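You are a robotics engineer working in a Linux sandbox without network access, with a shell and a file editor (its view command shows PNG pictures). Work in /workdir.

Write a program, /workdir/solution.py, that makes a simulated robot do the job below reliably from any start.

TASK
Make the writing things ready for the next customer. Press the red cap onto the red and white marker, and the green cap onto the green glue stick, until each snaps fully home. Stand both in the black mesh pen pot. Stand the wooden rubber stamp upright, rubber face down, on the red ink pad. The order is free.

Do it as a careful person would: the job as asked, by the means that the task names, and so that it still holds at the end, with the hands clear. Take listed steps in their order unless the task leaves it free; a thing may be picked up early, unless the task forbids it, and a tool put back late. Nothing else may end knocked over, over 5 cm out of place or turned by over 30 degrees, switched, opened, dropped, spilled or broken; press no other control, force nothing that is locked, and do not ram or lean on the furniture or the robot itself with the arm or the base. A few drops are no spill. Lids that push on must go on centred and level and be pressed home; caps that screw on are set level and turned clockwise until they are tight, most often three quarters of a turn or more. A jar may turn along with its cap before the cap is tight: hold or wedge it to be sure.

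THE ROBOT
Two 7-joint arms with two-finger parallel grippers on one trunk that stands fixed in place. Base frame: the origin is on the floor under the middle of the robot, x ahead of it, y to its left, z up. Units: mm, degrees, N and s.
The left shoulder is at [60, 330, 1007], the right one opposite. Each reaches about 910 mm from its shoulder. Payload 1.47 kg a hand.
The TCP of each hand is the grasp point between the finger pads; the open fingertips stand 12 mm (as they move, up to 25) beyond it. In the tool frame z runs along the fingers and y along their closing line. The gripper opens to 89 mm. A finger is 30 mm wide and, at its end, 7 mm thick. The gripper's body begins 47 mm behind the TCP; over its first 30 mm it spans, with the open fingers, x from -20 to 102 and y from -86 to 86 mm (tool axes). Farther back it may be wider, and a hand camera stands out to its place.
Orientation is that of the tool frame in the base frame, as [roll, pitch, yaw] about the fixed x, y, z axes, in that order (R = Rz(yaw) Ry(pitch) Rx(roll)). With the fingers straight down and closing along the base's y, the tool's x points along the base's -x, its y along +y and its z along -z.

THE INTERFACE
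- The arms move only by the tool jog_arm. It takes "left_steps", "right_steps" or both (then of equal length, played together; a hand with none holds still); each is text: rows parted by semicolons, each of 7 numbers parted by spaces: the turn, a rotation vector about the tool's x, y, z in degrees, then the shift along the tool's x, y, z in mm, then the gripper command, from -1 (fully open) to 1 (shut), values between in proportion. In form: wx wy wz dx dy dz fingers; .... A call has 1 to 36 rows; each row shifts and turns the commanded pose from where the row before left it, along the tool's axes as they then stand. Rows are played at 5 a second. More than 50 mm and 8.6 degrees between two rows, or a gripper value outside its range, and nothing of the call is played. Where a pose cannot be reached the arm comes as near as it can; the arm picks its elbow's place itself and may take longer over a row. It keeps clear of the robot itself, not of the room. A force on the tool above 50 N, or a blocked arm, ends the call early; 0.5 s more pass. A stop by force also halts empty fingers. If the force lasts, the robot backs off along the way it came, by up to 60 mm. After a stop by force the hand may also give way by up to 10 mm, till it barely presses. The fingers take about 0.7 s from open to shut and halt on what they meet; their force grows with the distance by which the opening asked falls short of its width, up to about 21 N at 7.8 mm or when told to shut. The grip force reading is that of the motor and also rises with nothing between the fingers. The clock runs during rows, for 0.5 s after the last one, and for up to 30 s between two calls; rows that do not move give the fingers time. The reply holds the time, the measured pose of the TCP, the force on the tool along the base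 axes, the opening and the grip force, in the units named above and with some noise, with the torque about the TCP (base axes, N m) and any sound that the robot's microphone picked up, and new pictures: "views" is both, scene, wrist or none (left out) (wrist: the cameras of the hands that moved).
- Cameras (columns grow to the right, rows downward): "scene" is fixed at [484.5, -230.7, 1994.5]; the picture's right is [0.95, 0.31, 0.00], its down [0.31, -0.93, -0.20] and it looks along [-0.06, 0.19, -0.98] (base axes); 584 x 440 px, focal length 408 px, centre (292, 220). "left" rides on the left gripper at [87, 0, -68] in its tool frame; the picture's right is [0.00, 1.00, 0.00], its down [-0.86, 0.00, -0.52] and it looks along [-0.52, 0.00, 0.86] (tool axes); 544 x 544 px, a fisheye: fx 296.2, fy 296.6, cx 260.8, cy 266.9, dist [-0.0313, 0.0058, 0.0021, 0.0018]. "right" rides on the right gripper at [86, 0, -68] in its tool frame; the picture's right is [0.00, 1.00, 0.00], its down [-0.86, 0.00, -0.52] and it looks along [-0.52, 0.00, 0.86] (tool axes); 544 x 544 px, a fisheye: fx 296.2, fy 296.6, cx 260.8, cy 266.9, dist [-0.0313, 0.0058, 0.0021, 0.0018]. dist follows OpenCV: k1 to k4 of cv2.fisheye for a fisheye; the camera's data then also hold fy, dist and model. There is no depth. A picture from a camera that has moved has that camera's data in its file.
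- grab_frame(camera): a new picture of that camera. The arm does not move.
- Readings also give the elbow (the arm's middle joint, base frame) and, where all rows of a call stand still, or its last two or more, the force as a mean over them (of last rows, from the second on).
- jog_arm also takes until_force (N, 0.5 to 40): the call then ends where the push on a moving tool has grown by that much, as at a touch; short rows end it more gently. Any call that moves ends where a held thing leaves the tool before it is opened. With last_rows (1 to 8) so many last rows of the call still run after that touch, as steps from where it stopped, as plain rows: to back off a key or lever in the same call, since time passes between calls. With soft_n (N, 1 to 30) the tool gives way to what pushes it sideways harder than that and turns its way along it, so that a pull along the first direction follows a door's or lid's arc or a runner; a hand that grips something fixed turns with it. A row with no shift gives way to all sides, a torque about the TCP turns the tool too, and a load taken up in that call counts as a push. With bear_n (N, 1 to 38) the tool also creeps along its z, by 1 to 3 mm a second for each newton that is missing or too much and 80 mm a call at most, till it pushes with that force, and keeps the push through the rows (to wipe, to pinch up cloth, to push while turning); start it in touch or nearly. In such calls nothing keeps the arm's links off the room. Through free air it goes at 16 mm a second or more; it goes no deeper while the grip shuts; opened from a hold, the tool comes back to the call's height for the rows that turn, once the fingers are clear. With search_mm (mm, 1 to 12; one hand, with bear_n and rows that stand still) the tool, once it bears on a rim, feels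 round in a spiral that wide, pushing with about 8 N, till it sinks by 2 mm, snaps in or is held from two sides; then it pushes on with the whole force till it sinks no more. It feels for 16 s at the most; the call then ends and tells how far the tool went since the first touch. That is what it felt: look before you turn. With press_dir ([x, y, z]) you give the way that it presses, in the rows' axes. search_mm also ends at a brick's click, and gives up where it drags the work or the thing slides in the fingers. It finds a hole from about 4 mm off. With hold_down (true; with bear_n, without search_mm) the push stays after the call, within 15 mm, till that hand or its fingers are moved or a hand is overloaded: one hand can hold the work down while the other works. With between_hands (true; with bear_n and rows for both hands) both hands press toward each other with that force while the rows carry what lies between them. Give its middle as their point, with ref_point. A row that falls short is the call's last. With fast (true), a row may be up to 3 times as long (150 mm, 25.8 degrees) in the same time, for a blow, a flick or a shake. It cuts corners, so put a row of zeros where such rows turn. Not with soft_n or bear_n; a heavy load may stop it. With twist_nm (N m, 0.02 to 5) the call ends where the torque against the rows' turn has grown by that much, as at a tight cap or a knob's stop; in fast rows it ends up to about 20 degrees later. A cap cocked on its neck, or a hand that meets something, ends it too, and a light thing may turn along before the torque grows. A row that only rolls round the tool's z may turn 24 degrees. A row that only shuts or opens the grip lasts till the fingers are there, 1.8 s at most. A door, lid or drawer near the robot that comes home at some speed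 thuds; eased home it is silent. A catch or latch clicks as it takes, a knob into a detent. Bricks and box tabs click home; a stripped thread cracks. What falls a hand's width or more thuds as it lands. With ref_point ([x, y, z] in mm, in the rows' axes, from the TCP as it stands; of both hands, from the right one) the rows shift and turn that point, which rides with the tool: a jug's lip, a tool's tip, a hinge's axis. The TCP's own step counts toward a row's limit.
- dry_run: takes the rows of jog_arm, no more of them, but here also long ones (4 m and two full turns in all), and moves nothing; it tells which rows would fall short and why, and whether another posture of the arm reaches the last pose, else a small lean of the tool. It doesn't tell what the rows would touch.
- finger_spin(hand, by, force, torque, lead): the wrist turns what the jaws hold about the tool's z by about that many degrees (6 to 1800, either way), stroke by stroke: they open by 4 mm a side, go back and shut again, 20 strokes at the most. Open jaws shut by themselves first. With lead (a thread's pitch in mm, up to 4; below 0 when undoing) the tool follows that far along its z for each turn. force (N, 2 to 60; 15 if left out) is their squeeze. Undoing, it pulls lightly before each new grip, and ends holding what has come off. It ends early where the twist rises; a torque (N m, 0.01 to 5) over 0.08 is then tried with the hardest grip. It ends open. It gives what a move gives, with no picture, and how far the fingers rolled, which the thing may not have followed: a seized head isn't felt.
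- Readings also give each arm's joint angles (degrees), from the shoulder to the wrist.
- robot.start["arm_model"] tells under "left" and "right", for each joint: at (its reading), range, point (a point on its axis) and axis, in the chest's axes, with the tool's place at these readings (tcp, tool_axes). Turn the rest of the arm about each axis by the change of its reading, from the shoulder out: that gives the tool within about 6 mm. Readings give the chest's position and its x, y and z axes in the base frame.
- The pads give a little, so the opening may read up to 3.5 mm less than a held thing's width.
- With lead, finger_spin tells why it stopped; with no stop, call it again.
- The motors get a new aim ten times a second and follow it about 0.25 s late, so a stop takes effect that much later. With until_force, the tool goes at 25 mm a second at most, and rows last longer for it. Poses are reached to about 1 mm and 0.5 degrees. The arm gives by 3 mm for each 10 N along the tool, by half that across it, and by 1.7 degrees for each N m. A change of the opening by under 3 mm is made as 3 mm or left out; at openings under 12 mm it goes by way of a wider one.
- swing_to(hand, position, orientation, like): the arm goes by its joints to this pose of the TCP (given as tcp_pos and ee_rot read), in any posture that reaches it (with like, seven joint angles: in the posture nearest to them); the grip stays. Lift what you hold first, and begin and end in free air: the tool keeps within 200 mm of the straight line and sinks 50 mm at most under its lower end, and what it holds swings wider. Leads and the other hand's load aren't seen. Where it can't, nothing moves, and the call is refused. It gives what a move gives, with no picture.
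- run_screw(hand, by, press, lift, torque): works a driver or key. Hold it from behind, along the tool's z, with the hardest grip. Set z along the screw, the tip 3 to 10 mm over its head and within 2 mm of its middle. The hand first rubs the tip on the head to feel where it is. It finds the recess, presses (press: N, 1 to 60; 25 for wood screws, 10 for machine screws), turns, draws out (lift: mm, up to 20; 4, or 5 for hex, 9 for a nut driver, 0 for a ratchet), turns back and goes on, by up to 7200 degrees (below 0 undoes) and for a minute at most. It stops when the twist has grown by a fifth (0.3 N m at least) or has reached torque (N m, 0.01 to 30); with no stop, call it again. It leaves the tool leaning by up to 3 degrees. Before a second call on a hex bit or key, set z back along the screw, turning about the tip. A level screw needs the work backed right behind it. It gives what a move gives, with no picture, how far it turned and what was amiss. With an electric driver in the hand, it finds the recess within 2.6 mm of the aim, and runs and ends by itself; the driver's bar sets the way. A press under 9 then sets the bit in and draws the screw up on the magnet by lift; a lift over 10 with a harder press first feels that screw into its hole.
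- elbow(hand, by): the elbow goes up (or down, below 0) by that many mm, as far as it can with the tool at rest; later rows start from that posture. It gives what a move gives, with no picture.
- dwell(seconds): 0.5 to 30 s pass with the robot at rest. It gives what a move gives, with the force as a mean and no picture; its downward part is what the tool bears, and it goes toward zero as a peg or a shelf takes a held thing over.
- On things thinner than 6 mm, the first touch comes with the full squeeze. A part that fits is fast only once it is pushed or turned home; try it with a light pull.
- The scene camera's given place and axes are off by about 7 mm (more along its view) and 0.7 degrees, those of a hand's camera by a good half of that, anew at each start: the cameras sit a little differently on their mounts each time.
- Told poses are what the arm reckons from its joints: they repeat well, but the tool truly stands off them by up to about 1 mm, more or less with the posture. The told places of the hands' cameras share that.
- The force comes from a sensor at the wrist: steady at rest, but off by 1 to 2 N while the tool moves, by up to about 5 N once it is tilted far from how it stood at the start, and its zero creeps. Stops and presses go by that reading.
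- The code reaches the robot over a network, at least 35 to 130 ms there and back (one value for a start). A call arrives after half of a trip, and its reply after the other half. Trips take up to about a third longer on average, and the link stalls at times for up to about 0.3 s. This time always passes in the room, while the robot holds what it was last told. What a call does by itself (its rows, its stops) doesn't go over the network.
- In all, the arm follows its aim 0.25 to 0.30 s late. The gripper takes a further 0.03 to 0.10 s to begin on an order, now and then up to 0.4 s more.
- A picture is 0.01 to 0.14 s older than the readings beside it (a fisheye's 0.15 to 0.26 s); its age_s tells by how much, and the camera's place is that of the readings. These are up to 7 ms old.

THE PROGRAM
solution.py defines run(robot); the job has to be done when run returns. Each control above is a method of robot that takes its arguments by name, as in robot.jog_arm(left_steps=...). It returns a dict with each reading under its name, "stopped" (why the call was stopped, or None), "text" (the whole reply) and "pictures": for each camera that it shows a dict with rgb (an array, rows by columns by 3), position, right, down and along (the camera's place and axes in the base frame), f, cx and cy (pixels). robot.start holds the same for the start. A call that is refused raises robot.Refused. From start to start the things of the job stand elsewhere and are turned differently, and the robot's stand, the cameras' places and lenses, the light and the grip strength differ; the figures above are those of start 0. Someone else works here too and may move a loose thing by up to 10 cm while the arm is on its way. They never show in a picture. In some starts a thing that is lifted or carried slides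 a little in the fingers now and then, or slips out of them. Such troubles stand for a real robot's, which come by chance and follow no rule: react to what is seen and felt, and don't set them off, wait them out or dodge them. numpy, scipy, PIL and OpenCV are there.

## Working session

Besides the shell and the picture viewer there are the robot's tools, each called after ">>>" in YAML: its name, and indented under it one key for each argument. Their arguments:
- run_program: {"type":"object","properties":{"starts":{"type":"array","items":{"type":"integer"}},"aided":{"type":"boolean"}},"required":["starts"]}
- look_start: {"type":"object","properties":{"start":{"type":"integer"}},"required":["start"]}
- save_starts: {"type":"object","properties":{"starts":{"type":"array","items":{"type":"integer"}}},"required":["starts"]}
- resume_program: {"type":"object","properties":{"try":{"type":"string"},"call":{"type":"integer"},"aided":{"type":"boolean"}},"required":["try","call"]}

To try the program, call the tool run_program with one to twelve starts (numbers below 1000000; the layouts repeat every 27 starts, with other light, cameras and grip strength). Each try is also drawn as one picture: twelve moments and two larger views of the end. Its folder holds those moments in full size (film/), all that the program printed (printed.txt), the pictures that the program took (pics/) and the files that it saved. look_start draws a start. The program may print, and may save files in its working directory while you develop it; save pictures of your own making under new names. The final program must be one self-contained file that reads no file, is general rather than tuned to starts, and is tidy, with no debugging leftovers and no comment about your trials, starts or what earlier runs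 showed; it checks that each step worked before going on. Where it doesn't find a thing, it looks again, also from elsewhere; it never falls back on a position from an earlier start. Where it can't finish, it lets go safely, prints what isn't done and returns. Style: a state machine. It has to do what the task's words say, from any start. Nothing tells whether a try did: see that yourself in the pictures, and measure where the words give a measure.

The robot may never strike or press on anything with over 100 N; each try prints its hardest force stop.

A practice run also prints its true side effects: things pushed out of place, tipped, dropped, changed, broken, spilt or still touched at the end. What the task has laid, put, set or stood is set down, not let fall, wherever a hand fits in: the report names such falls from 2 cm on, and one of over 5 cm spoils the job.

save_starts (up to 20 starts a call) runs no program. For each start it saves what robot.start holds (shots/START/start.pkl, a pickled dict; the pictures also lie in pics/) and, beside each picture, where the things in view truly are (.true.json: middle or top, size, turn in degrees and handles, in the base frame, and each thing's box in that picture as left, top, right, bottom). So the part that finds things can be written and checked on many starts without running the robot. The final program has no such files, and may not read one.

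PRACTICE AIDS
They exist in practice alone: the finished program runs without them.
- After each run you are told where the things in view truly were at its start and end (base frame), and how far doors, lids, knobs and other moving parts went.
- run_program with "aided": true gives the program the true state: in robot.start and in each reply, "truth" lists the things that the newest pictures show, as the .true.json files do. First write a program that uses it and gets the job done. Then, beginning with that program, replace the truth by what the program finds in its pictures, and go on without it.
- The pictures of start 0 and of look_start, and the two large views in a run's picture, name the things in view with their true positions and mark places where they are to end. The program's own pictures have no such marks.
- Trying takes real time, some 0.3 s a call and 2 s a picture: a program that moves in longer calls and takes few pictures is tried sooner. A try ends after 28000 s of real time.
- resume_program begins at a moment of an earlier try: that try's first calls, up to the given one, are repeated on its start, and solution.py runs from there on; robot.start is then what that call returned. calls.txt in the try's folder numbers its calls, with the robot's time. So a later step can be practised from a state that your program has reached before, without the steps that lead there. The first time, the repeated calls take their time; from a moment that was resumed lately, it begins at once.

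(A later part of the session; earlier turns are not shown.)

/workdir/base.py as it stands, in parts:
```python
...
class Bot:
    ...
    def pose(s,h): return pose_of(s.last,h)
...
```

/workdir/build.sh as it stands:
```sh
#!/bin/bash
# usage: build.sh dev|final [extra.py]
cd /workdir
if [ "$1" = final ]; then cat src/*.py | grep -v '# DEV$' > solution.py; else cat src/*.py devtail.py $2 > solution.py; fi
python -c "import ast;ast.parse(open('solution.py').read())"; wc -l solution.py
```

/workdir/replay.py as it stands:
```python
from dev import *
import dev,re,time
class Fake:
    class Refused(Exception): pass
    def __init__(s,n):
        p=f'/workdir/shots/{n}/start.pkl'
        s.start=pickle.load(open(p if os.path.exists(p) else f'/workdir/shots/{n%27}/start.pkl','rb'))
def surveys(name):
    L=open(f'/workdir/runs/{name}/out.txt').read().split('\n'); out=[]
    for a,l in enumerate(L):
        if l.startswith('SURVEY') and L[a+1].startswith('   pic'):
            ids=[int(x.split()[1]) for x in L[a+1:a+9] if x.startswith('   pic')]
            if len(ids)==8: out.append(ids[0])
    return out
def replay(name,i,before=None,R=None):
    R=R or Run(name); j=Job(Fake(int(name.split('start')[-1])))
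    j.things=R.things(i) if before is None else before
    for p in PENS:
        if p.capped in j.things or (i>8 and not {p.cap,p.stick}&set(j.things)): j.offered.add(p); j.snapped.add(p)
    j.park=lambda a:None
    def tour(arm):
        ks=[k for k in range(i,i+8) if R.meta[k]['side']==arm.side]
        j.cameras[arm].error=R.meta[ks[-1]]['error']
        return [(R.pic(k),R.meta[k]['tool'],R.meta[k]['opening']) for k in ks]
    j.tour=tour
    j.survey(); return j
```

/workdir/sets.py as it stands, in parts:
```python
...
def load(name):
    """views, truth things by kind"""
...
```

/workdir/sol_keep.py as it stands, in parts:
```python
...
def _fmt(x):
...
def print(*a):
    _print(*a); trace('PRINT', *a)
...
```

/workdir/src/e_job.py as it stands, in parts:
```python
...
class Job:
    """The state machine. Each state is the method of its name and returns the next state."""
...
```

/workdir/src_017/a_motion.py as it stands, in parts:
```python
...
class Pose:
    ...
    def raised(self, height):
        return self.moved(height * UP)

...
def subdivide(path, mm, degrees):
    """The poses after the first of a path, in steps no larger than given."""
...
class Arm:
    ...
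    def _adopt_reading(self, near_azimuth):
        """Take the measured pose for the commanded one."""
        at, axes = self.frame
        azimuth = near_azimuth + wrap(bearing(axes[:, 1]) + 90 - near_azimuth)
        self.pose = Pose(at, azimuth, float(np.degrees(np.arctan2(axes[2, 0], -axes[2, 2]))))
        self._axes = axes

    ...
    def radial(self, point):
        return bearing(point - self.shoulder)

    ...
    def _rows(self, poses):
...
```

```bash
cd /workdir; cat src/c_sight.py
```

```text
# --------------------------------------------------------------------------
# Sight
# --------------------------------------------------------------------------

def ramp(values, zero, one):
    return np.clip((values - zero) / (one - zero), 0, 1)


class View:
    """A hand camera's picture, with its colours sorted and the gripper masked out."""

    def __init__(self, picture, tool, opening, mount_error):
        self.lens = {key: picture[key] for key in ("f", "fy", "cx", "cy", "dist")}
        self.tool, self.opening = tool, opening
        self.eye = np.array(picture["position"], float) + tool[1] @ mount_error
        self.axes = np.array([picture[key] for key in ("right", "down", "along")], float)
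        self.open = self._mask(picture["rgb"])
        rgb = cv2.GaussianBlur(picture["rgb"].astype(np.float32), (0, 0), 0.7)
        sample = rgb[self.open > 0][::7]
        bright = sample.min(axis=1)
        rgb /= np.median(sample[bright >= np.percentile(bright, 70)], axis=0)
        hue, chroma, value = cv2.split(cv2.cvtColor(rgb, cv2.COLOR_RGB2HSV))
        chroma = chroma * value
        vivid = chroma / (value + 0.08)
        self.rgb = np.uint8(np.clip(rgb * 200, 0, 255))
        self.tints = np.uint8(255 * np.dstack([
            ramp(abs(wrap(hue + 3)), 20, 12) * ramp(vivid, 0.20, 0.40),
            ramp(abs(wrap(hue - 138)), 26, 16) * ramp(vivid, 0.14, 0.30),
            ramp(abs(wrap(hue - 29)), 15, 9) * ramp(vivid, 0.22, 0.36),
            ramp(value, 0.70, 0.45) * ramp(chroma, 0.16, 0.10)]))
        rough = cv2.morphologyEx(cv2.GaussianBlur(value, (0, 0), 1), cv2.MORPH_GRADIENT, np.ones((5, 5)))
        self.plain = (value > 0.72) & (chroma < 0.07) & (rough < 0.07) & (self.open > 0)

    def _mask(self, rgb):
        """Where the picture shows the room."""
        rows, columns = np.indices(rgb.shape[:2])
        mask = np.uint8(np.hypot(columns - self.lens["cx"], rows - self.lens["cy"]) < 300)
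        at, axes = self.tool
        for corners in gripper_blocks(self.opening):
            between = np.vstack([corners[:, None] + k * (corners - corners[:, None])
                                 for k in (0, 0.25, 0.5)]).reshape(-1, 3)
            hull = cv2.convexHull(np.int32(self.project(between @ axes.T + at).round()))
            cv2.fillConvexPoly(mask, hull, 0)
        return cv2.erode(mask, np.ones((5, 5), np.uint8), borderValue=0)

    def unmasked(self):
        """The same picture, for what lies on or between the fingers."""
        view = copy.copy(self)
        view.open = np.ones_like(self.open)
        return view

    def turned(self, rotvec):
        """The same picture, had the camera been turned about the TCP (in the tool's axes)."""
        view, (at, axes) = copy.copy(self), self.tool
        spin = turn(axes @ rotvec)
        view.eye, view.axes = at + spin @ (self.eye - at), self.axes @ spin.T
        return view

    def project(self, points):
        local = (points - self.eye) @ self.axes.T
        aside = np.maximum(np.hypot(local[..., 0], local[..., 1]), 1e-9)
        angle = np.minimum(np.arctan2(aside, local[..., 2]), 1.5)
        bent = angle * np.polyval([*self.lens["dist"][::-1], 1], angle ** 2)
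        return (local[..., :2] * (bent / aside)[..., None] * [self.lens["f"], self.lens["fy"]]
                + [self.lens["cx"], self.lens["cy"]])

    @staticmethod
    def read(image, pixels):
        """The image's values at these pixels (nearest ones; those outside take the border's)."""
        columns = np.clip(np.rint(pixels[..., 0]).astype(int), 0, image.shape[1] - 1)
        rows = np.clip(np.rint(pixels[..., 1]).astype(int), 0, image.shape[0] - 1)
        return image[rows, columns]

    def sees(self, points):
        return self.read(self.open, self.project(points)) > 0

    def shows(self, thing, others):
        """Whether most of a thing's coloured outline is in this picture and not hidden."""
        line = self.outline(thing, others)
        return line.size * self.evidence(line)[1][0] > max(0.7 * self.outline(thing).size, 35)

    def outline(self, thing, others=()):
        """The thing's outline in this picture, less what other things hide."""
        points, outward, colours, lengths = thing.kind.shape.outline(thing.local(self.eye))
        points, outward = thing.placed(points), outward @ thing.axes.T
        free = np.ones(len(points), bool)
        for other in others:
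            if other.kind is not POT:
                entries = other.kind.shape.entries(other.local(self.eye), other.local(points))
                free &= entries.min(axis=0) > 1
        points, outward = points[free], outward[free]
        pixels = self.project(points)
        step = self.project(points + 0.1 * outward) - pixels
        scale = np.linalg.norm(step, axis=1) * 10
        return Outline(points, outward, colours[free], lengths[free], pixels, unit(step), scale)

    def evidence(self, line, shifts=np.zeros((1, 2)), slack=0.0):
        """How well the colours bear out an outline at each shift (0 to 1), and what part is in view."""
        pixels = line.pixels + shifts[:, None]
        inner, outer = pixels - (line.probes + slack) * line.normals, pixels + (line.probes + slack + 1.5) * line.normals
        weights = line.lengths * (self.read(self.open, inner) > 0)

        def mean(values, which, prior):
            return ((values * weights[:, which]).sum(axis=1) + prior) / (weights[:, which].sum(axis=1) + 1)

        tinted, white = line.colours < WHITE, line.colours == WHITE
        each = slice(None), np.arange(tinted.sum()), line.colours[tinted]
        fall = (self.read(self.tints, inner[:, tinted])[each].astype(float)
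                - self.read(self.tints, outer[:, tinted])[each])
        stain = self.read(self.tints, (inner - line.normals)[:, white])[..., :BLACK].max(axis=2) / 255
        return (mean(ramp(fall, 0, 160), tinted, 0) * mean(1 - stain, white, 1) ** 2,
                weights[:, tinted].sum(axis=1) / (line.lengths[tinted].sum() + 1e-6))

    def pale_edges(self, line):
        """The lengths of the uncoloured outline that show as an edge, and that are in view."""
        pixels = line.pixels + np.array([-2, 0, 2])[:, None, None] * line.normals
        inner, outer = pixels - line.probes * line.normals, pixels + (line.probes + 1.5) * line.normals
        step = abs(self.read(self.rgb, inner)[..., 1].astype(float) - self.read(self.rgb, outer)[..., 1])
        weights = line.lengths * line.scale * (line.colours >= WHITE) * self.read(self.open, inner[1])
        return weights @ ramp(step.max(axis=0), 5, 15), weights.sum()

    def change(self, earlier, thing):
        """What part of a held thing's colour has come or gone since an earlier picture."""
        inside = np.zeros_like(self.open)
        for corners in thing.kind.shape.corners:
            cv2.fillConvexPoly(inside, cv2.convexHull(np.int32(self.project(thing.placed(corners)))), 1)
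        inside = cv2.erode(inside, np.ones((7, 7), np.uint8))
        now, then = (view.tints[..., thing.kind.shape.colours[0]] * inside for view in (self, earlier))
        changed = ndimage.binary_opening(cv2.absdiff(now, then) > 200, np.ones((3, 3)))
        return changed.sum() / (np.sum(then > 128) + 500)

    def edge_offsets(self, line, reach):
        """How far outside each outline point the true edge lies (pixels), and how sure that is."""
        steps = np.arange(-reach - 3, reach + 3.1, 0.5)
        across = np.float32(line.pixels[:, None] + steps[:, None] * line.normals[:, None])
        each = np.arange(len(across))
        tint = cv2.remap(self.tints, across, None, cv2.INTER_LINEAR)[each, :, np.minimum(line.colours, BLACK)] / 255
        fall = -ndimage.gaussian_filter1d(tint, 1.5, order=1, axis=1)[:, 6:-6]
        best = np.argmax(fall * np.exp(-(steps[6:-6] / reach) ** 2), axis=1)
        around = best[:, None] + np.arange(13)
        rgb = cv2.remap(self.rgb, across, None, cv2.INTER_LINEAR)[each[:, None], around].astype(float)
        contrast = rgb[:, 2:4].mean(axis=1) - rgb[:, -3:].mean(axis=1)
        share = np.einsum("ijk,ik->ij", rgb - rgb[:, -3:].mean(axis=1, keepdims=True), contrast)
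        share = np.clip(share / (np.sum(contrast ** 2, axis=1, keepdims=True) + 1), 0, 1)
        offsets = steps[best + 3] + 0.5 * (share[:, 3:].sum(axis=1) - 0.5)
        return offsets, ramp(fall[each, best], 0.03, 0.12) * (line.colours < WHITE)


class Outline(namedtuple("Outline", "points outward colours lengths pixels normals scale")):
    """Points on an outline, in space and in a picture; scale is in pixels a millimetre."""

    @property
    def probes(self):
        """How far from the outline the colours are read, in pixels."""
        return np.maximum(1.3 * self.scale[:, None], 1)

    @property
    def size(self):
        """The length of its coloured stretches in pixels."""
        return float(np.sum(self.lengths * self.scale * (self.colours < WHITE)))


def freedoms(shifts=(), turns=()):
    """Rows of (shift, turn): the ways in which a fit may move a thing, each by its usual amount."""
    return np.array([[*s, 0, 0, 0] for s in shifts] + [[0, 0, 0, *t] for t in turns], float)


ON_COUNTER = freedoms([(15, 0, 0), (0, 15, 0)], [(0, 0, 15)])
SLIDING = freedoms([(0.5, 0, 0), (0, 0.5, 0), (0, 0, 6)])
NUDGES = np.array(list(itertools.product((0, -1.5, 1.5), repeat=2)))
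TILE = 16
MOUNT_PLAY = 0.15
MOUTH_DARK = {RED: 95, GREEN: 60}  # the brightness that parts a cap's open end from its closed one


def edge_equations(view, thing, others, pivot, window):
    """How a shift and a turn about the pivot move each outline point, where its edge lies, and a weight."""
    line = view.outline(thing, others)
    if not line.size:
        return np.zeros((0, 6)), np.zeros(0), np.zeros(0)
    offsets, sure = view.edge_offsets(line, np.ceil(window))
    sure = sure * view.read(view.open, line.pixels - 2 * line.normals)
    twist = np.radians(np.cross(line.points - pivot, line.outward))
    weights = sure * np.minimum(line.lengths * line.scale / 5, 1) / (1 + (3 * offsets / window) ** 2)
    return np.hstack([line.outward, twist]) * line.scale[:, None], offsets, weights


def refine(amounts, equations):
    """The least-squares step for these equations, with the amounts drawn towards zero."""
    normal = sum((rows.T @ (weights[:, None] * rows) for rows, _, weights in equations), np.eye(len(amounts)))
    right = sum((rows.T @ (weights * offsets) for rows, offsets, weights in equations), -amounts)
    return amounts + np.linalg.solve(normal, right)


def fit(thing, views, ways=ON_COUNTER, others=(), reach=6.0):
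    """Move the thing until its outline lies on the edges in the pictures."""
    amounts, moved = np.zeros(len(ways)), thing
    for window in np.geomspace(reach, 2.0, 8):
        equations = [edge_equations(view, moved, others, moved.anchor, window) for view in views]
        amounts = refine(amounts, [(rows @ ways.T, *rest) for rows, *rest in equations])
        moved = thing.moved(amounts @ ways[:, :3], amounts @ ways[:, 3:], thing.anchor)
    return moved


def align(views_of_cameras, things):
    """The small turn of each camera with which all pictures agree on where these things are."""
    amounts = np.zeros((len(views_of_cameras) + len(things), 3))
    for window in np.geomspace(10, 3, 8):
        moved = [thing.moved(part @ ON_COUNTER[:, :3], part @ ON_COUNTER[:, 3:], thing.anchor)
                 for thing, part in zip(things, amounts[len(views_of_cameras):])]
        equations = []
        for c, views in enumerate(views_of_cameras):
            for view, (t, thing) in itertools.product(views, enumerate(moved)):
                (at, axes), others = view.tool, moved[:t] + moved[t + 1:]
                rows, *rest = edge_equations(view.turned(MOUNT_PLAY * amounts[c]), thing, others, thing.anchor, window)
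                twist = rows[:, 3:] + np.radians(np.cross(thing.anchor - at, rows[:, :3]))
                joint = np.zeros((len(rows), *amounts.shape))
                joint[:, c], joint[:, len(views_of_cameras) + t] = -MOUNT_PLAY * twist @ axes, rows @ ON_COUNTER.T
                equations.append((joint.reshape(-1, amounts.size), *rest))
        amounts = refine(amounts.ravel(), equations).reshape(-1, 3)
    return MOUNT_PLAY * amounts[:len(views_of_cameras)]


def match(thing, views, others=()):
    """How well the pictures bear a thing out, from 0 to 1; None if they don't show its place."""
    total = weight = 0.0
    for view in views:
        line = view.outline(thing, others)
        if line.size > 10:
            score, seen = view.evidence(line, NUDGES if len(views) > 1 else NUDGES[:1])
            enough = (seen > 0.35) | (seen * line.size > 200)
            best = np.argmax(score * enough)
            share = enough[best] * seen[best] * line.size
            total, weight = total + share * score[best], weight + share
    return total / weight if weight else None


def solidity(thing, views, others):
    """How far a thing's pale body shows in the pictures and has room to be there, from 0 to 1."""
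    if any(other.contains(thing.surface).mean() > 0.05 for other in others if other.kind is not POT):
        return 0.0
    if WHITE not in thing.kind.shape.colours:
        return 1.0
    shown, length = np.sum([view.pale_edges(view.outline(thing, others)) for view in views], axis=0)
    return ramp((shown + 20) / (length + 20), 0.3, 0.8)


def best_of(things, views, others=()):
    """The best match among these things, and that thing."""
    return max(((match(thing, views, others) or 0.0, thing) for thing in things), key=itemgetter(0))


def grid(area, spacing):
    """Points on the counter in an area (x0, x1, y0, y1)."""
    xs, ys = np.meshgrid(np.arange(*area[:2], spacing), np.arange(*area[2:], spacing), indexing="ij")
    return np.dstack([xs, ys, np.full(xs.shape, COUNTER)])


def around(point, radius):
    return point[0] - radius, point[0] + radius, point[1] - radius, point[1] + radius


def search(kind, views, area, rests=None, others=()):
    """The best match of a thing anywhere in an area of the counter, and the thing there."""
    cells = grid(area, 3.0)
    spread = [cv2.dilate(view.tints[..., kind.shape.colours[0]], np.ones((7, 7))) for view in views]
    guesses = []
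    for poses in rests or kind.rests:
        things = [Thing(kind, height * UP, axes) for height, axes in poses]
        anchors = cells + things[0].anchor[2] * UP
        pixels = [view.project(anchors) for view in views]
        seen = np.array([view.read(view.open, p) for view, p in zip(views, pixels)]) > 0
        tinted = np.array([View.read(tint, p) for tint, p in zip(spread, pixels)]) > 128
        votes = np.sum(seen & tinted, axis=0)
        likely = (votes >= 2) & (votes >= 0.4 * seen.sum(axis=0))
        for other in others:
            likely[likely] &= (other.kind is POT) | ~other.contains(anchors[likely])
        found = []
        for i, j in np.unique(np.argwhere(likely) // TILE, axis=0):
            tile = np.s_[max(i * TILE - 1, 0):(i + 1) * TILE + 1, max(j * TILE - 1, 0):(j + 1) * TILE + 1]
            found.append(best_in_tile(things, views, anchors[tile], likely[tile]))
        guesses += [fit(thing, views, others=others) for _, thing in sorted(found, key=itemgetter(0))[-8:]]
    return max((((match(thing, views, others) or 0.0) * solidity(thing, views, others), thing)
                for thing in guesses), key=itemgetter(0), default=(0.0, None))


def best_in_tile(things, views, anchors, likely):
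    """Try each of these poses with its anchor in each likely cell of a small tile."""
    middle = anchors[likely].mean(axis=0)
    views = [view for view in views if view.sees(middle)]
    shifts = [view.project(anchors[likely]) - view.project(middle) for view in views]
    best = (0.0, things[0].moved(middle - things[0].anchor))
    for thing in things:
        thing = thing.moved(middle - thing.anchor)
        total, weight = np.zeros(likely.shape), 1e-6
        for view, shift in zip(views, shifts):
            line = view.outline(thing)
            if not line.size:
                continue
            scores = np.zeros(likely.shape)
            scores[likely] = view.evidence(line, shift, max(0.0, np.mean(line.scale) - 1))[0]
            total += line.size * (scores + ndimage.maximum_filter(scores, 3)) / 2
            weight += line.size
        cell = np.unravel_index(np.argmax(total), total.shape)
        if total[cell] / weight > best[0]:
            best = (total[cell] / weight, thing.moved(anchors[cell] - middle))
    return best


def mouth_first(cap, views):
    """The cap with its foot at its open end, which looks dark."""
    darkness = []
    for end in (cap, cap.reversed()):
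        spots = end.placed(lathe((0.15 * cap.kind.width, 0)))
        values = [view.read(view.rgb, view.project(spots)).max(axis=1).min() for view in views
                  if view.sees(end.foot) and unit(end.foot - view.eye) @ end.axes[:, 2] > 0.4]
        darkness.append(MOUTH_DARK[cap.kind.shape.colours[0]] - np.median(values) if values else 0.0)
    return cap.reversed() if darkness[1] > darkness[0] else cap


class Camera:
    """A hand's camera. It sits a little shifted and turned on its mount; the open fingers show the shift."""

    def __init__(self, arm):
        self.arm = arm
        self.error, self.certainty = np.zeros(3), 0.36
        self.twist = np.zeros(3)

    def shoot(self):
        arm = self.arm
        arm.reply = arm.robot.dwell(seconds=0.5)
        shot = arm.robot.grab_frame(camera=arm.side)["pictures"][arm.side], arm.frame, arm.opening
        if arm.opening > WIDE_OPEN - 2:
            self._calibrate(View(*shot, np.zeros(3)).unmasked())
        return shot

    def view(self, shot=None):
        return View(*(shot or self.shoot()), self.error).turned(self.twist)

    def _calibrate(self, view):
        at, axes = view.tool
        fingers = Thing(FINGERS, at, axes)
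        for reach in (40, 5):
            fingers = fit(fingers, [view], freedoms(5 * axes.T), reach=reach)
        offsets, sure = view.edge_offsets(view.outline(fingers), 2)
        certainty = np.mean(sure * (abs(offsets) < 1))
        if certainty > self.certainty:
            self.error, self.certainty = (at - fingers.foot) @ axes, certainty
```

```bash
cd /workdir; grep -n -A22 'cost=60 right stamp' runs/031_start68/out.txt | cut -c1-200; echo ......; grep -n -A14 'cost=4 right green cap' runs/031_start68/out.txt | cut -c1-200; ls runs/031_start68; sed -n 1,5p runs/031_start68/calls.txt | cut -c1-300
```

```text
59:   plan cost=60 right stamp->None upend=True leeway=8 w=31 take=([ 671.2 -134.   939.6] az=114 tilt=45) put=([ 497.5 -214.8  978.6] az=44 tilt=-43) 1
60-TAKE t=159 right ([ 400. -430. 1250.] az=-15 tilt=31)
61-   pic 19 right
62-   pic 20 right
63-   refit stamp 0.77 [ 0.3 -0.7  0. ]
64-   pic 21 right
65-CARRY t=208 right ([ 671.6 -134.7  989.6] az=114 tilt=45)
66-   pic 22 right
67-   change stamp 0.02 30.50
68-SET_DOWN t=218 right ([ 497.5 -214.8 1010.6] az=44 tilt=-43)
69-   touch True 0.40 [ 0.3 -0.6  0.8]
70-PRINT Starting over from a fresh look: the right arm fell short.
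71-RECOVER t=226 right ([ 496.9 -214.9 1094.3] az=44 tilt=-43)
72-SURVEY t=228 right ([ 496.9 -214.9 1100. ] az=44 tilt=-43)
73-PRINT Starting over from a fresh look: the right arm fell short.
74-RECOVER t=229 right ([ 487.9 -220.  1114.8] az=43 tilt=-42)
75-SURVEY t=231 right ([ 487.9 -220.  1114.8] az=43 tilt=-42)
76-PRINT Starting over from a fresh look: the right arm fell short.
77-RECOVER t=232 right ([ 484.3 -221.  1120.2] az=43 tilt=-43)
78-SURVEY t=234 right ([ 484.3 -221.  1120.2] az=43 tilt=-43)
79-PRINT Starting over from a fresh look: the right arm fell short.
80-RECOVER t=234 right ([ 476.7 -223.8 1135.3] az=43 tilt=-42)
81-SURVEY t=237 right ([ 476.7 -223.8 1135.3] az=43 tilt=-42)
......
123:   plan cost=4 right green cap->glue stick upend=False leeway=8 w=25 take=([ 379.5 -200.4  944. ] az=22 tilt=0) put=([ 518.3 -334.8 1021.5] az=-91 tilt=0) 1
124-TAKE t=327 right ([ 600.6  -21.4 1047. ] az=75 tilt=0)
125-PRINT Starting over from a fresh look: the right arm fell short.
126-RECOVER t=328 right ([ 600.2  -21.3 1051.5] az=74 tilt=0)
127-PRINT Starting over from a fresh look: the right arm fell short.
128-RECOVER t=330 right ([ 599.7  -22.6 1057.6] az=74 tilt=1)
129-PRINT Starting over from a fresh look: the right arm fell short.
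130-RECOVER t=332 right ([ 600.8  -24.7 1061.5] az=74 tilt=1)
131-PRINT Starting over from a fresh look: the right arm fell short.
132-RECOVER t=334 right ([ 600.   -25.7 1064.4] az=74 tilt=1)
133-PRINT Starting over from a fresh look: the right arm fell short.
134-RECOVER t=336 right ([ 600.2  -25.9 1066.3] az=74 tilt=1)
135-PRINT Starting over from a fresh look: the right arm fell short.
136-RECOVER t=339 right ([ 599.8  -26.7 1068.3] az=74 tilt=1)
137-PRINT Starting over from a fresh look: the right arm fell short.
calls.txt
film
film.png
out.txt
pics
printed.txt
shots.pkl
solution.py
1 0.8 s jog_arm
2 7.4 s jog_arm
3 8.4 s jog_arm
4 15.0 s jog_arm
5 16.8 s jog_arm
```

```bash
cd /workdir; grep -n -A22 'cost=67 left capped' runs/031_start71/out.txt | cut -c1-200;  grep -n -A12 'cost=288' runs/031_start69/out.txt | cut -c1-200
```

```text
233:   plan cost=67 left capped glue stick->pen pot upend=False leeway=8 w=25 take=([ 414.1  -30.2 1010.7] az=-45 tilt=12) put=([ 528.1   48.5 1014.7] az=-1 tilt=12) 1
234-TAKE t=664 left ([ 412.2  -45.7 1100. ] az=-105 tilt=0)
235-   pic 74 left
236-   pic 75 left
237-   refit capped glue stick 0.99 [-0.2 -0.1  0. ]
238-   pic 76 left
239-CARRY t=685 left ([ 413.9  -30.3 1060.7] az=-45 tilt=12)
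240-PRINT Starting over from a fresh look: the left arm fell short.
241-RECOVER t=691 left ([ 529.9   47.6 1149.6] az=-1 tilt=14)
242-PRINT Starting over from a fresh look: the left arm fell short.
243-RECOVER t=698 left ([ 410.   -27.9 1023. ] az=-46 tilt=11)
244-SURVEY t=703 left ([ 410.   -27.9 1100. ] az=-46 tilt=11)
245-   pic 77 left
246-   pic 78 left
247-   pic 79 left
248-   pic 80 left
249-   pic 81 right
250-   pic 82 right
251-   pic 83 right
252-   pic 84 right
253-   options [[0.95]]
254-   found 0.95 <pen pot mid=[523.7  48.3 959. ] lean=0 dir=0>
255-   options [[0.7]]
173:   plan cost=288 right green cap->None upend=True leeway=0 w=25 take=([ 934.6 -417.9  936.7] az=-9 tilt=60) put=([ 590.3 -283.3  940.2] az=64 tilt=-30) 1
174-TAKE t=437 right ([ 400. -430. 1250.] az=-15 tilt=31)
175-   pic 55 right
176-PRINT Starting over from a fresh look: the right arm fell short.
177-RECOVER t=454 right ([ 933.2 -415.8 1001.8] az=-9 tilt=59)
178-PRINT Starting over from a fresh look: the right arm fell short.
179-RECOVER t=458 right ([ 919.4 -415.6 1083.7] az=-9 tilt=60)
180-SURVEY t=460 right ([ 919.4 -415.6 1100. ] az=-9 tilt=60)
181-   pic 56 left
182-   pic 57 left
183-   pic 58 left
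184-   pic 59 left
185-   pic 60 right
```

```bash
cd /workdir; awk '$2>222 && $2<232' runs/031_start68/calls.txt; awk '$2>318 && $2<331' runs/031_start68/calls.txt; echo; awk '$2>682 && $2<700' runs/031_start71/calls.txt; python3 -c "
import pickle
s=pickle.load(open('shots/0/start.pkl','rb'))
print(s['arm_model']['right']); print(s['arm_model']['left']); print(s.keys())"
```

```text
106 222.2 s jog_arm
107 224.2 s jog_arm
108 225.7 s jog_arm
109 226.9 s jog_arm
110 227.7 s jog_arm
111 228.7 s jog_arm
112 229.9 s jog_arm
113 230.7 s jog_arm
114 231.7 s jog_arm
173 318.1 s jog_arm
174 322.1 s jog_arm
175 323.5 s jog_arm
176 325.5 s jog_arm
177 326.6 s dwell
178 326.6 s grab_frame
179 327.1 s dry_run
180 327.9 s jog_arm
181 329.1 s jog_arm
182 330.2 s jog_arm

409 682.9 s dwell
410 683.0 s grab_frame
411 685.0 s jog_arm
412 690.6 s jog_arm
413 691.5 s jog_arm
414 697.5 s jog_arm
415 699.2 s jog_arm
{'at': [51.79, -20.21, -8.24, 77.64, -3.34, 122.38, -137.95], 'range': [[-175.0, 175.0], [-116.0, 118.0], [-175.0, 175.0], [-3.0, 181.0], [-175.0, 175.0], [-95.0, 178.0], [-175.0, 175.0]], 'point': [[60.0, -330.0, 0.0], [60.0, -330.0, 0.0], [-2.6, -409.5, 275.0], [33.5, -375.9, 292.9], [220.1, -212.4, 541.5], [220.1, -212.4, 541.5], [276.2, -161.4, 444.4]], 'axis': [[0.0, 0.0, 1.0], [-0.7858, 0.6185, 0.0], [-0.2137, -0.2714, 0.9384], [-0.6945, 0.7178, 0.0495], [0.6253, 0.5682, 0.5349], [-0.6726, 0.74, 0.0003], [-0.0008, -0.0004, -1.0]], 'slides': [False, False, False, False, False, False, False], 'tcp': [276.1, -161.4, 294.6], 'tool_axes': [[-1.0, -0.0038, 0.0008], [-0.0038, 1.0, -0.0004], [-0.0008, -0.0004, -1.0]]}
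{'at': [35.69, 15.35, 7.74, 37.8, -2.52, 126.92, -138.27], 'range': [[-175.0, 175.0], [-116.0, 118.0], [-175.0, 175.0], [-3.0, 181.0], [-175.0, 175.0], [-95.0, 178.0], [-175.0, 175.0]], 'point': [[60.0, 330.0, 0.0], [60.0, 330.0, 0.0], [123.0, 284.8, 282.5], [159.6, 249.7, 268.8], [331.7, 101.5, 536.6], [331.7, 101.5, 536.6], [388.5, 50.9, 439.6]], 'axis': [[0.0, 0.0, -1.0], [0.5834, 0.8122, 0.0], [-0.215, 0.1544, -0.9643], [0.6835, 0.7291, -0.0356], [-0.5974, 0.5307, -0.6013], [0.6644, 0.7474, -0.0005], [-0.0002, 0.0009, 1.0]], 'slides': [False, False, False, False, False, False, False], 'tcp': [388.6, 50.8, 289.8], 'tool_axes': [[-1.0, -0.0017, -0.0002], [-0.0017, 1.0, -0.0009], [0.0002, -0.0009, -1.0]]}
dict_keys(['stopped', 'text', 'time_s', 'left_tcp_pos', 'left_ee_rot', 'left_contact_force', 'left_ft_torque', 'left_grip_width', 'left_finger_force', 'left_joint angles', 'left_elbow', 'right_tcp_pos', 'right_ee_rot', 'right_contact_force', 'right_ft_torque', 'right_grip_width', 'right_finger_force', 'right_joint angles', 'right_elbow', 'chest position', 'chest axes', 'pictures', 'arm_model'])
```

```bash
cd /workdir; cat > exp9.py <<'EOF'

def run(robot):
    job = Job(robot)
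    for arm in job.arms:
        print(arm.side, arm.reply[arm.side + '_joint angles'], arm.reply[arm.side+'_elbow'], _fmt(arm.pose), arm.radial(arm.pose.at))
    arm = job.arms[1]
    poses = subdivide([arm.pose, arm.pose.raised(50)], 25, 7.5)
    print(robot.dry_run(right_steps=arm._rows(poses)))
    r = robot.jog_arm(right_steps=arm._rows(poses))
    print(r['text'][:700])
    arm.reply = r
    arm._adopt_reading(arm.pose.azimuth)
    poses = subdivide([arm.pose, arm.pose.raised(50)], 25, 7.5)
    print(robot.dry_run(right_steps=arm._rows(poses)))
    p = arm.pose.raised(60)
    try:
        r = robot.swing_to(hand='right', position=list(p.at), orientation=list(Rotation.from_matrix(p.axes).as_euler('xyz', degrees=True)))
        print(r['text'][:700])
    except robot.Refused as e:
        print('refused', e)
EOF
./build.sh dev exp9.py
```

```text
1752 solution.py
```

>>> resume_program:
  try: "031_start68"
  call: 178

```text
start 68: the program ran to its end; ended at 331 s after 4 calls; force stops 0; side effects: none; picture: runs/032_start68/film.png
truly, at the start (base frame, mm): marker middle [387.0, 150.0, 919.0], turned -90.0 degrees; pen pot middle [410.0, -72.0, 959.0], turned 66.0 degrees; glue stick middle [519.0, -334.0, 954.0], turned -28.0 degrees; rubber stamp middle [720.0, -168.0, 949.0], turned 37.0 degrees; ink pad middle [600.0, -21.0, 917.0], turned 26.0 degrees; glue stick cap middle [380.0, -200.0, 925.0], turned -90.0 degrees; marker cap middle [370.0, 250.0, 932.0], turned -90.0 degrees; ink pad lid middle [569.0, 44.0, 936.0], turned to 150.0 degrees (shut 0.0, open 150.0)
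truly, at the end (base frame, mm): marker middle [387.0, 150.0, 919.0], turned -90.0 degrees; pen pot middle [410.0, -72.0, 959.0], turned 66.0 degrees; glue stick middle [519.0, -334.0, 954.0], turned -28.0 degrees; rubber stamp middle [600.0, -20.0, 963.0], turned 15.0 degrees; ink pad middle [600.0, -21.0, 917.0], turned 26.0 degrees; ink pad lid middle [569.0, 44.0, 936.0], turned to 150.0 degrees (shut 0.0, open 150.0); receipt card middle [605.0, -160.0, 910.0], turned -94.0 degrees; wrapped gift middle [715.0, 130.0, 940.0], turned -98.0 degrees; scribbled gift card middle [595.0, 180.0, 910.0], turned -102.0 degrees; box lid middle [625.0, 460.0, 1005.0], turned -86.0 degrees; glue stick cap middle [380.0, -200.0, 925.0], turned -90.0 degrees; candy bowl middle [890.0, 70.0, 944.0], turned -90.0 degrees; candy scoop middle [900.0, -70.0, 931.0], turned -6.0 degrees; top right unit drawer middle [527.0, -120.0, 780.0], slid to 0.0 (shut 0.0, open 475.0); marker cap middle [370.0, 250.0, 932.0], turned -90.0 degrees; bell plunger middle [610.0, -360.0, 966.0], slid to -0.0 (shut 0.0, open 4.0)
truly, parts that move: ink pad lid turns from 0 (shut) to 150 (open) degrees: 150 at the start, 150 to 150 on the way, 150 at the end; bell plunger slides from 0 (shut) to 4 (open) mm: -0 at the start, -0 to -0 on the way, -0 at the end; candy scale tare button slides from 0 (shut) to 2 (open) mm: -0 at the start, -0 to -0 on the way, -0 at the end; toy car front wheels turns from 0 (shut) to 360 (open) degrees: -0 at the start, -0 to -0 on the way, -0 at the end; spray bottle trigger turns from 0 (shut) to 20 (open) degrees: -0 at the start, -0 to -0 on the way, -0 at the end; top right unit drawer slides from 0 (shut) to 475 (open) mm: 0 at the start, 0 to 0 on the way, 0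 at the end; second right unit drawer slides from 0 (shut) to 475 (open) mm: 0 at the start, 0 to 0 on the way, 0 at the end
left [-17.3, -40.6, -0.1, 116.3, 1.5, 73.6, -2.5] [-83.9, 284.9, 1263.8] ([ 398.6  430.5 1250.1] az=15 tilt=31) 16.495721482624784
right [174.9, -57.5, -92.3, 55.3, -61.2, 106.0, -20.5] [312.0, -299.8, 1163.1] ([ 600.   -20.8 1047.2] az=74 tilt=0) 29.774575919581846
{'stopped': None, 'text': 'right hand would fall short: row 1, 2 (row 1: joint 1 at its end (1 is at the shoulder); short by 21.0 mm and 0.0 degrees; another posture of the arm reaches the last pose)', 'right hand would fall short': 'row 1, 2 (row 1: joint 1 at its end (1 is at the shoulder); short by 21.0 mm and 0.0 degrees; another posture of the arm reaches the last pose)', 'pictures': {}}
time_s: 327.5
left_tcp_pos: [398.6, 430.5, 1250.1]
left_ee_rot: [179.8, -30.8, 15.0]
left_contact_force: [0.0, 0.1, -0.1]
left_ft_torque: [0.01, -0.02, -0.01]
left_grip_width: 88.8
left_finger_force: 0.0
left_joint angles: [-17.3, -40.6, -0.1, 116.3, 1.5, 73.6, -2.5]
left_elbow: [-83.9, 284.9, 1263.8]
right_tcp_pos: [600.1, -21.2, 1051.3]
right_ee_rot: [-180.0, -0.1, 74.2]
right_contact_force: [-0.4, -0.4, 0.0]
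right_ft_torque: [0.07, -0.06, 0.02]
right_grip_width: 88.5
right_finger_force: 0.1
right_joint angles: [175.6, -57.2, -92.4, 54.2, -61.2, 106.6, -20.8]
right_elbow: [311.0, -297.1, 1164.2]
right hand out of reach, approached as far as the arm can: row 1 (row 1: joint 1 at its end (1 
{'stopped': None, 'text': 'right hand would fall short: row 1, 2 (row 1: joint 1 at its end (1 is at the shoulder); short by 22.0 mm and 0.0 degrees; another posture of the arm reaches the last pose)', 'right hand would fall short': 'row 1, 2 (row 1: joint 1 at its end (1 is at the shoulder); short by 22.0 mm and 0.0 degrees; another posture of the arm reaches the last pose)', 'pictures': {}}
time_s: 331.2
left_tcp_pos: [398.8, 430.3, 1250.2]
left_ee_rot: [179.8, -30.8, 14.9]
left_contact_force: [0.3, 0.2, -0.1]
left_ft_torque: [0.0, 0.01, -0.01]
left_grip_width: 88.8
left_finger_force: 0.1
left_joint angles: [-17.3, -40.7, -0.1, 116.3, 1.5, 73.6, -2.5]
left_elbow: [-84.0, 284.9, 1263.2]
right_tcp_pos: [600.6, -21.5, 1111.5]
right_ee_rot: [179.8, -0.1, 74.3]
right_contact_force: [0.0, -0.4, 0.2]
right_ft_torque: [0.06, -0.01, 0.01]
right_grip_width: 88.5
right_finger_force: 0.0
right_joint angles: [32.0, 46.6, -9.0, 24.0, 6.9, 109.4, -46.2]
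right_elbow: [275.0, -205.0, 1171.2]
chest position: [0.0, 0.1, 1007.1]
chest axes: [[1.0, 0.0, 0.0], [0.0, 1.0, 0.0], [0.0, 0.0, 1.0]]
```

```bash
cd /workdir; cat > exp9.py <<'EOF'

def run(robot):
    t = robot.start['text']
    print('\n'.join(l for l in t.split('\n') if 'joint' in l or 'reach' in l or 'elbow' in l or 'tcp' in l or 'rot' in l))
EOF
./build.sh dev exp9.py
```

```text
1736 solution.py
```

>>> resume_program:
  try: "031_start71"
  call: 412

```text
start 71: the program ran to its end; ended at 691 s after 0 calls; force stops 0; side effects: glue stick/cap is still touched; picture: runs/033_start71/film.png
truly, at the start (base frame, mm): marker middle [437.0, 150.0, 919.0], turned -90.0 degrees; pen pot middle [524.0, 49.0, 959.0], turned -17.0 degrees; glue stick middle [351.0, -88.0, 954.0], turned 179.0 degrees; rubber stamp middle [630.0, -264.0, 949.0], turned -92.0 degrees; ink pad middle [531.0, -138.0, 917.0], turned -86.0 degrees; glue stick cap middle [430.0, -200.0, 925.0], turned -90.0 degrees; ink pad lid middle [603.0, -133.0, 936.0], turned to 150.0 degrees (shut 0.0, open 150.0); marker cap middle [420.0, 250.0, 932.0], turned -90.0 degrees; receipt card middle [655.0, -160.0, 910.0], turned -94.0 degrees; bell plunger middle [660.0, -360.0, 966.0], slid to -0.0 (shut 0.0, open 4.0)
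truly, at the end (base frame, mm): marker middle [531.0, 48.0, 977.0], turned 65.0 degrees; pen pot middle [524.0, 49.0, 959.0], turned -17.0 degrees; glue stick middle [533.0, 48.0, 1094.0], turned 160.0 degrees; rubber stamp middle [531.0, -142.0, 963.0], turned -86.0 degrees; ink pad middle [531.0, -141.0, 917.0], turned -89.0 degrees; glue stick cap middle [533.0, 48.0, 1131.0], turned -165.0 degrees; marker cap middle [531.0, 48.0, 1027.0], turned 156.0 degrees; ink pad lid middle [602.0, -140.0, 937.0], turned to 148.2 degrees (shut 0.0, open 150.0); scribbled gift card middle [645.0, 180.0, 910.0], turned -102.0 degrees; wrapped gift middle [765.0, 130.0, 940.0], turned -98.0 degrees; receipt card middle [655.0, -160.0, 910.0], turned -94.0 degrees; gift card middle [640.0, 310.0, 910.0], turned -88.0 degrees; bell plunger middle [660.0, -360.0, 966.0], slid to -0.0 (shut 0.0, open 4.0); top right unit drawer middle [577.0, -120.0, 780.0], slid to 0.0 (shut 0.0, open 475.0); packing tape strip middle [775.0, 290.0, 911.0], turned -90.0 degrees; desk bell middle [660.0, -360.0, 933.0], turned -90.0 degrees
truly, parts that move: ink pad lid turns from 0 (shut) to 150 (open) degrees: 150 at the start, 148.2 to 150 on the way, 148.2 at the end; bell plunger slides from 0 (shut) to 4 (open) mm: -0 at the start, -0 to -0 on the way, -0 at the end; toy car front wheels turns from 0 (shut) to 360 (open) degrees: -0 at the start, -0 to -0 on the way, -0 at the end; top right unit drawer slides from 0 (shut) to 475 (open) mm: 0 at the start, 0 to 0 on the way, 0 at the end; second right unit drawer slides from 0 (shut) to 475 (open) mm: 0 at the start, 0 to 0 on the way, 0 at the end
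left_tcp_pos: [530.0, 47.8, 1149.6]
left_ee_rot: [179.0, -13.5, -0.3]
left_joint angles: [13.9, 6.2, 21.6, 83.7, -9.2, 79.1, 35.6]
left_elbow: [133.1, 292.1, 1293.0]
right_tcp_pos: [401.0, -431.4, 1248.4]
right_ee_rot: [180.0, -30.8, -15.0]
right_joint angles: [-10.1, -40.4, -3.7, 116.4, -3.3, 73.2, 1.5]
right_elbow: [-88.1, -306.9, 1264.0]
left joints allow a turn about the tool's z of: [210.0, -140.0]
```

```bash
cd /workdir; grep -c "fell short" runs/*/out.txt | grep -v ':0'; echo; ls runs/*/out.txt | wc -l; grep -h PRINT runs/*/out.txt | sed 's/stopped in row [0-9]*//' | cut -c1-150 | sort | uniq -c | sort -rn
```

```text
runs/012_start11/out.txt:2
runs/012_start2/out.txt:1
runs/012_start7/out.txt:2
runs/012_start9/out.txt:1
runs/015_start20/out.txt:1
runs/016_start29/out.txt:1
runs/017_start47/out.txt:1
runs/031_start68/out.txt:18
runs/031_start69/out.txt:2
runs/031_start71/out.txt:6

83
     61 PRINT Starting over from a fresh look: the held thing left the tool (practice).
     53 PRINT The writing things are ready.
     24 PRINT Starting over from a fresh look: the right arm fell short.
      9 PRINT Starting over from a fresh look: the capped marker did not come to rest as expected.
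      8 PRINT Starting over from a fresh look: the right arm stopped:  (right hand): the held thing left the tool; the commanded pose is now the measured one.
      8 PRINT Starting over from a fresh look: the left arm stopped:  (left hand): the held thing left the tool; the commanded pose is now the measured one.
      6 PRINT Starting over from a fresh look: the hand met something on its way to the stamp.
      5 PRINT Starting over from a fresh look: the left arm fell short.
      4 PRINT Starting over from a fresh look: the red cap did not snap home.
      3 PRINT Starting over from a fresh look: the marker is not where it was.
      2 PRINT Starting over from a fresh look: the pen pot seems to have been moved.
      2 PRINT Starting over from a fresh look: the fingers did not close on the marker.
      2 PRINT Not done: the stamp does not stand on the ink pad.
      2 PRINT Not done: the marker does not stand in the pot.
      2 PRINT Not done: the green cap is not pressed home; the glue stick does not stand in the pot.
      1 PRINT {'stopped': None, 'text': 'right hand would fall short: row 1, 2 (row 1: joint 1 at its end (1 is at the shoulder); short by 22.0 mm and 0.0 deg
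      1 PRINT {'stopped': None, 'text': 'right hand would fall short: row 1, 2 (row 1: joint 1 at its end (1 is at the shoulder); short by 21.0 mm and 0.0 deg
      1 PRINT time_s: 331.2
      1 PRINT time_s: 327.5
      1 PRINT right [174.9, -57.5, -92.3, 55.3, -61.2, 106.0, -20.5] [312.0, -299.8, 1163.1] ([ 600.   -20.8 1047.2] az=74 tilt=0) 29.77
      1 PRINT left_tcp_pos: [530.0, 47.8, 1149.6]
      1 PRINT left [-17.3, -40.6, -0.1, 116.3, 1.5, 73.6, -2.5] [-83.9, 284.9, 1263.8] ([ 398.6  430.5 1250.1] az=15 tilt=31) 16.50
      1 PRINT Starting over from a fresh look: the stamp did not come to rest as expected.
      1 PRINT Starting over from a fresh look: the red cap has shifted in the fingers.
      1 PRINT Starting over from a fresh look: the marker seems to have been moved.
      1 PRINT Starting over from a fresh look: the marker has shifted in the fingers.
      1 PRINT Starting over from a fresh look: the ink pad is not where it was.
      1 PRINT Starting over from a fresh look: the green cap seems to have been moved.
      1 PRINT Starting over from a fresh look: the glue stick seems to have been moved.
      1 PRINT Starting over from a fresh look: the capped marker is not where it was.
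      1 PRINT Starting over from a fresh look: the capped glue stick seems to have been moved.
      1 PRINT Starting over from a fresh look: the capped glue stick has shifted in the fingers.
      1 PRINT Not done: the stamp does not stand on the ink pad; the marker does not stand in the pot.
```

```bash
cd /workdir; grep -n -B8 -A6 'row 10' runs/031_start69/out.txt | cut -c1-220; ls runs/031_start69/pics | sed -n 1,12p; cat show.py
```

```text
73-CHOOSE t=194 right ([ 651.1 -118.6 1047. ] az=20 tilt=24)
74-   plan cost=6 right green cap->glue stick upend=False leeway=8 w=25 take=([ 428.9 -249.4  944. ] az=-18 tilt=0) put=([ 451.4 -341.8 1021.5] az=-92 tilt=0) 1
75-TAKE t=194 right ([ 651.1 -118.6 1047. ] az=20 tilt=24)
76-   pic 24 right
77-   pic 25 right
78-   refit green cap 0.98 [ 0.  -1.2  0. ]
79-   pic 26 right
80-CARRY t=213 right ([ 428.9 -250.6  994. ] az=-18 tilt=0)
81:PRINT Starting over from a fresh look: the right arm stopped: stopped in row 10 (right hand): the held thing left the tool; the commanded pose is now the measured one.
82-RECOVER t=216 right ([ 434.2 -272.2 1054.2] az=-35 tilt=0)
83-SURVEY t=219 right ([ 434.2 -272.2 1100. ] az=-35 tilt=0)
84-   pic 27 left
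85-   pic 28 left
86-   pic 29 left
87-   pic 30 left
000_left.json
000_left.png
000_right.json
000_right.png
000_scene.json
000_scene.png
009_left.json
009_left.png
013_left.json
013_left.png
016_left.json
016_left.png
import sys; sys.path.insert(0,'/workdir')
from replay import *
R=Run(sys.argv[1]); ims=[]
for i in map(int,sys.argv[2:]):
    T=list(R.things(i).values()); h=R.held(i); T+=[h] if h else []
    ims.append(draw(R.view(i),T,1,others=T))
while len(ims)%3 and len(ims)>3: ims.append(ims[0]*0)
cv2.imwrite('v/m.png',np.vstack([np.hstack(ims[k:k+3]) for k in range(0,len(ims),3)]))
```

```bash
cd /workdir; for r in 015_start20 016_start29 017_start47; do grep -B5 -A2 "fell short" runs/$r/out.txt | cut -c1-200; echo; done; grep -h -B1 -A1 'held thing left the tool; the' runs/*/out.txt | grep -v PRINT | cut -c1-100
```

```text
   refit marker 0.95 [-1.4  0.9  0. ]
CHOOSE t=303 left ([508.8 163.9 990.5] az=-51 tilt=20)
   plan cost=10 right marker->None upend=True take=([515.5 155.  936.7] az=129 tilt=60) put=([517.3 143.1 981.3] az=-73 tilt=-30)
TAKE t=309 right ([ 400. -430. 1250.] az=-15 tilt=31)
   pic 31 right
PRINT Starting over from a fresh look: the right arm fell short.
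RECOVER t=319 right ([514.9 157.  993.8] az=130 tilt=60)
SURVEY t=323 right ([ 512.9  154.8 1100. ] az=130 tilt=60)

   pic 125 right
   refit stamp 0.75 [ 0.8 -1.9  0. ]
CHOOSE t=1051 right ([ 529.7 -159.8  988.7] az=108 tilt=20)
   plan cost=37 left stamp->None upend=True take=([ 527.7 -150.2  939.4] az=-72 tilt=45) put=([ 523.3 -172.2  978.6] az=-197 tilt=-43) 5
TAKE t=1059 left ([ 400.  430. 1250.] az=15 tilt=31)
PRINT Starting over from a fresh look: the left arm fell short.
RECOVER t=1065 left ([ 523.3 -150.5 1107.5] az=-72 tilt=46)
SURVEY t=1067 left ([ 523.3 -150.5 1107.5] az=-72 tilt=46)

   pic 48 right
   pic 49 right
   refit marker 0.96 [-0.7  0.8  0. ]
   pic 50 right
CARRY t=468 right ([512.7 178.8 989.4] az=102 tilt=45)
PRINT Starting over from a fresh look: the right arm fell short.
RECOVER t=470 right ([ 500.9  181.8 1009.8] az=133 tilt=3)
SURVEY t=483 right ([ 512.7  178.8 1100. ] az=102 tilt=45)

  width 23.9
   STOP stopped in row 11 (right hand): the held thing left the tool; the commanded pose is now the 
   SLID ('glue stick cap',) [ 0.5  0.  19.1] [-67.1 114.9 130.5] tilt 163 w 0.0 t 87.7 [ 391.   -67.
RETRY Retry('the right arm stopped: stopped in row 11 (right hand): the held thing left the tool; th
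STEP 113.7 125.8
--
CARRY t=135 pic= right ([ 429.7 -249.3  994. ] az=12 tilt=0)
RECOVER t=137 pic= right ([ 392.9  -68.7 1054. ] az=38 tilt=-0)
--
   refit green cap 0.95 [0.3 1.  0. ]
RECOVER t=134 right ([ 429.  -250.5  994.6] az=12 tilt=-0)
--
CARRY t=342 left ([ 418.6  200.2 1002. ] az=-20 tilt=0)
RECOVER t=345 left ([ 428.6  152.9 1100.5] az=-64 tilt=0)
--
CARRY t=277 left ([ 468.9  200.  1002. ] az=-18 tilt=0)
RECOVER t=280 left ([ 483.2  115.9 1102.5] az=-94 tilt=0)
--
CARRY t=107 right ([ 787.5 -408.7 1032. ] az=-6 tilt=24)
RECOVER t=108 right ([ 776.5 -357.8 1049.8] az=-2 tilt=24)
--
CARRY t=952 right ([ 732.2 -472.7  989.6] az=55 tilt=45)
RECOVER t=954 right ([ 685.  -421.7 1050.5] az=49 tilt=30)
--
CARRY t=434 right ([ 429.4 -200.1  994. ] az=34 tilt=0)
RECOVER t=437 right ([ 437.1 -240.6 1054.8] az=-18 tilt=-0)
--
CARRY t=213 left ([ 653.1   98.3 1015.9] az=-96 tilt=0)
RECOVER t=216 left ([ 477.1  -62.5 1057.4] az=-54 tilt=-0)
--
CARRY t=533 left ([ 469.7  249.8 1002. ] az=-11 tilt=0)
RECOVER t=535 left ([ 468.7  233.4 1102.3] az=-26 tilt=0)
--
   pic 30 right
RECOVER t=277 right ([ 449.9 -288.2  990.2] az=3 tilt=20)
--
   pic 10 right
RECOVER t=103 right ([ 787.4 -409.9 1033.2] az=-6 tilt=24)
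--
   pic 40 left
RECOVER t=346 left ([446.4 -18.3 993.5] az=-87 tilt=12)
--
CARRY t=861 left ([ 595.4  170.2 1000. ] az=42 tilt=-30)
RECOVER t=866 left ([ 458.3   29.1 1100. ] az=-59 tilt=31)
--
CARRY t=943 left ([503.  -22.2 989.4] az=-71 tilt=45)
RECOVER t=946 left ([ 496.7  -25.2 1070. ] az=-74 tilt=40)
--
CARRY t=600 left ([ 414.2  185.2 1001.7] az=-22 tilt=12)
RECOVER t=603 left ([ 440.2  166.1 1101. ] az=-23 tilt=12)
--
CARRY t=213 right ([ 428.9 -250.6  994. ] az=-18 tilt=0)
RECOVER t=216 right ([ 434.2 -272.2 1054.2] az=-35 tilt=0)
```

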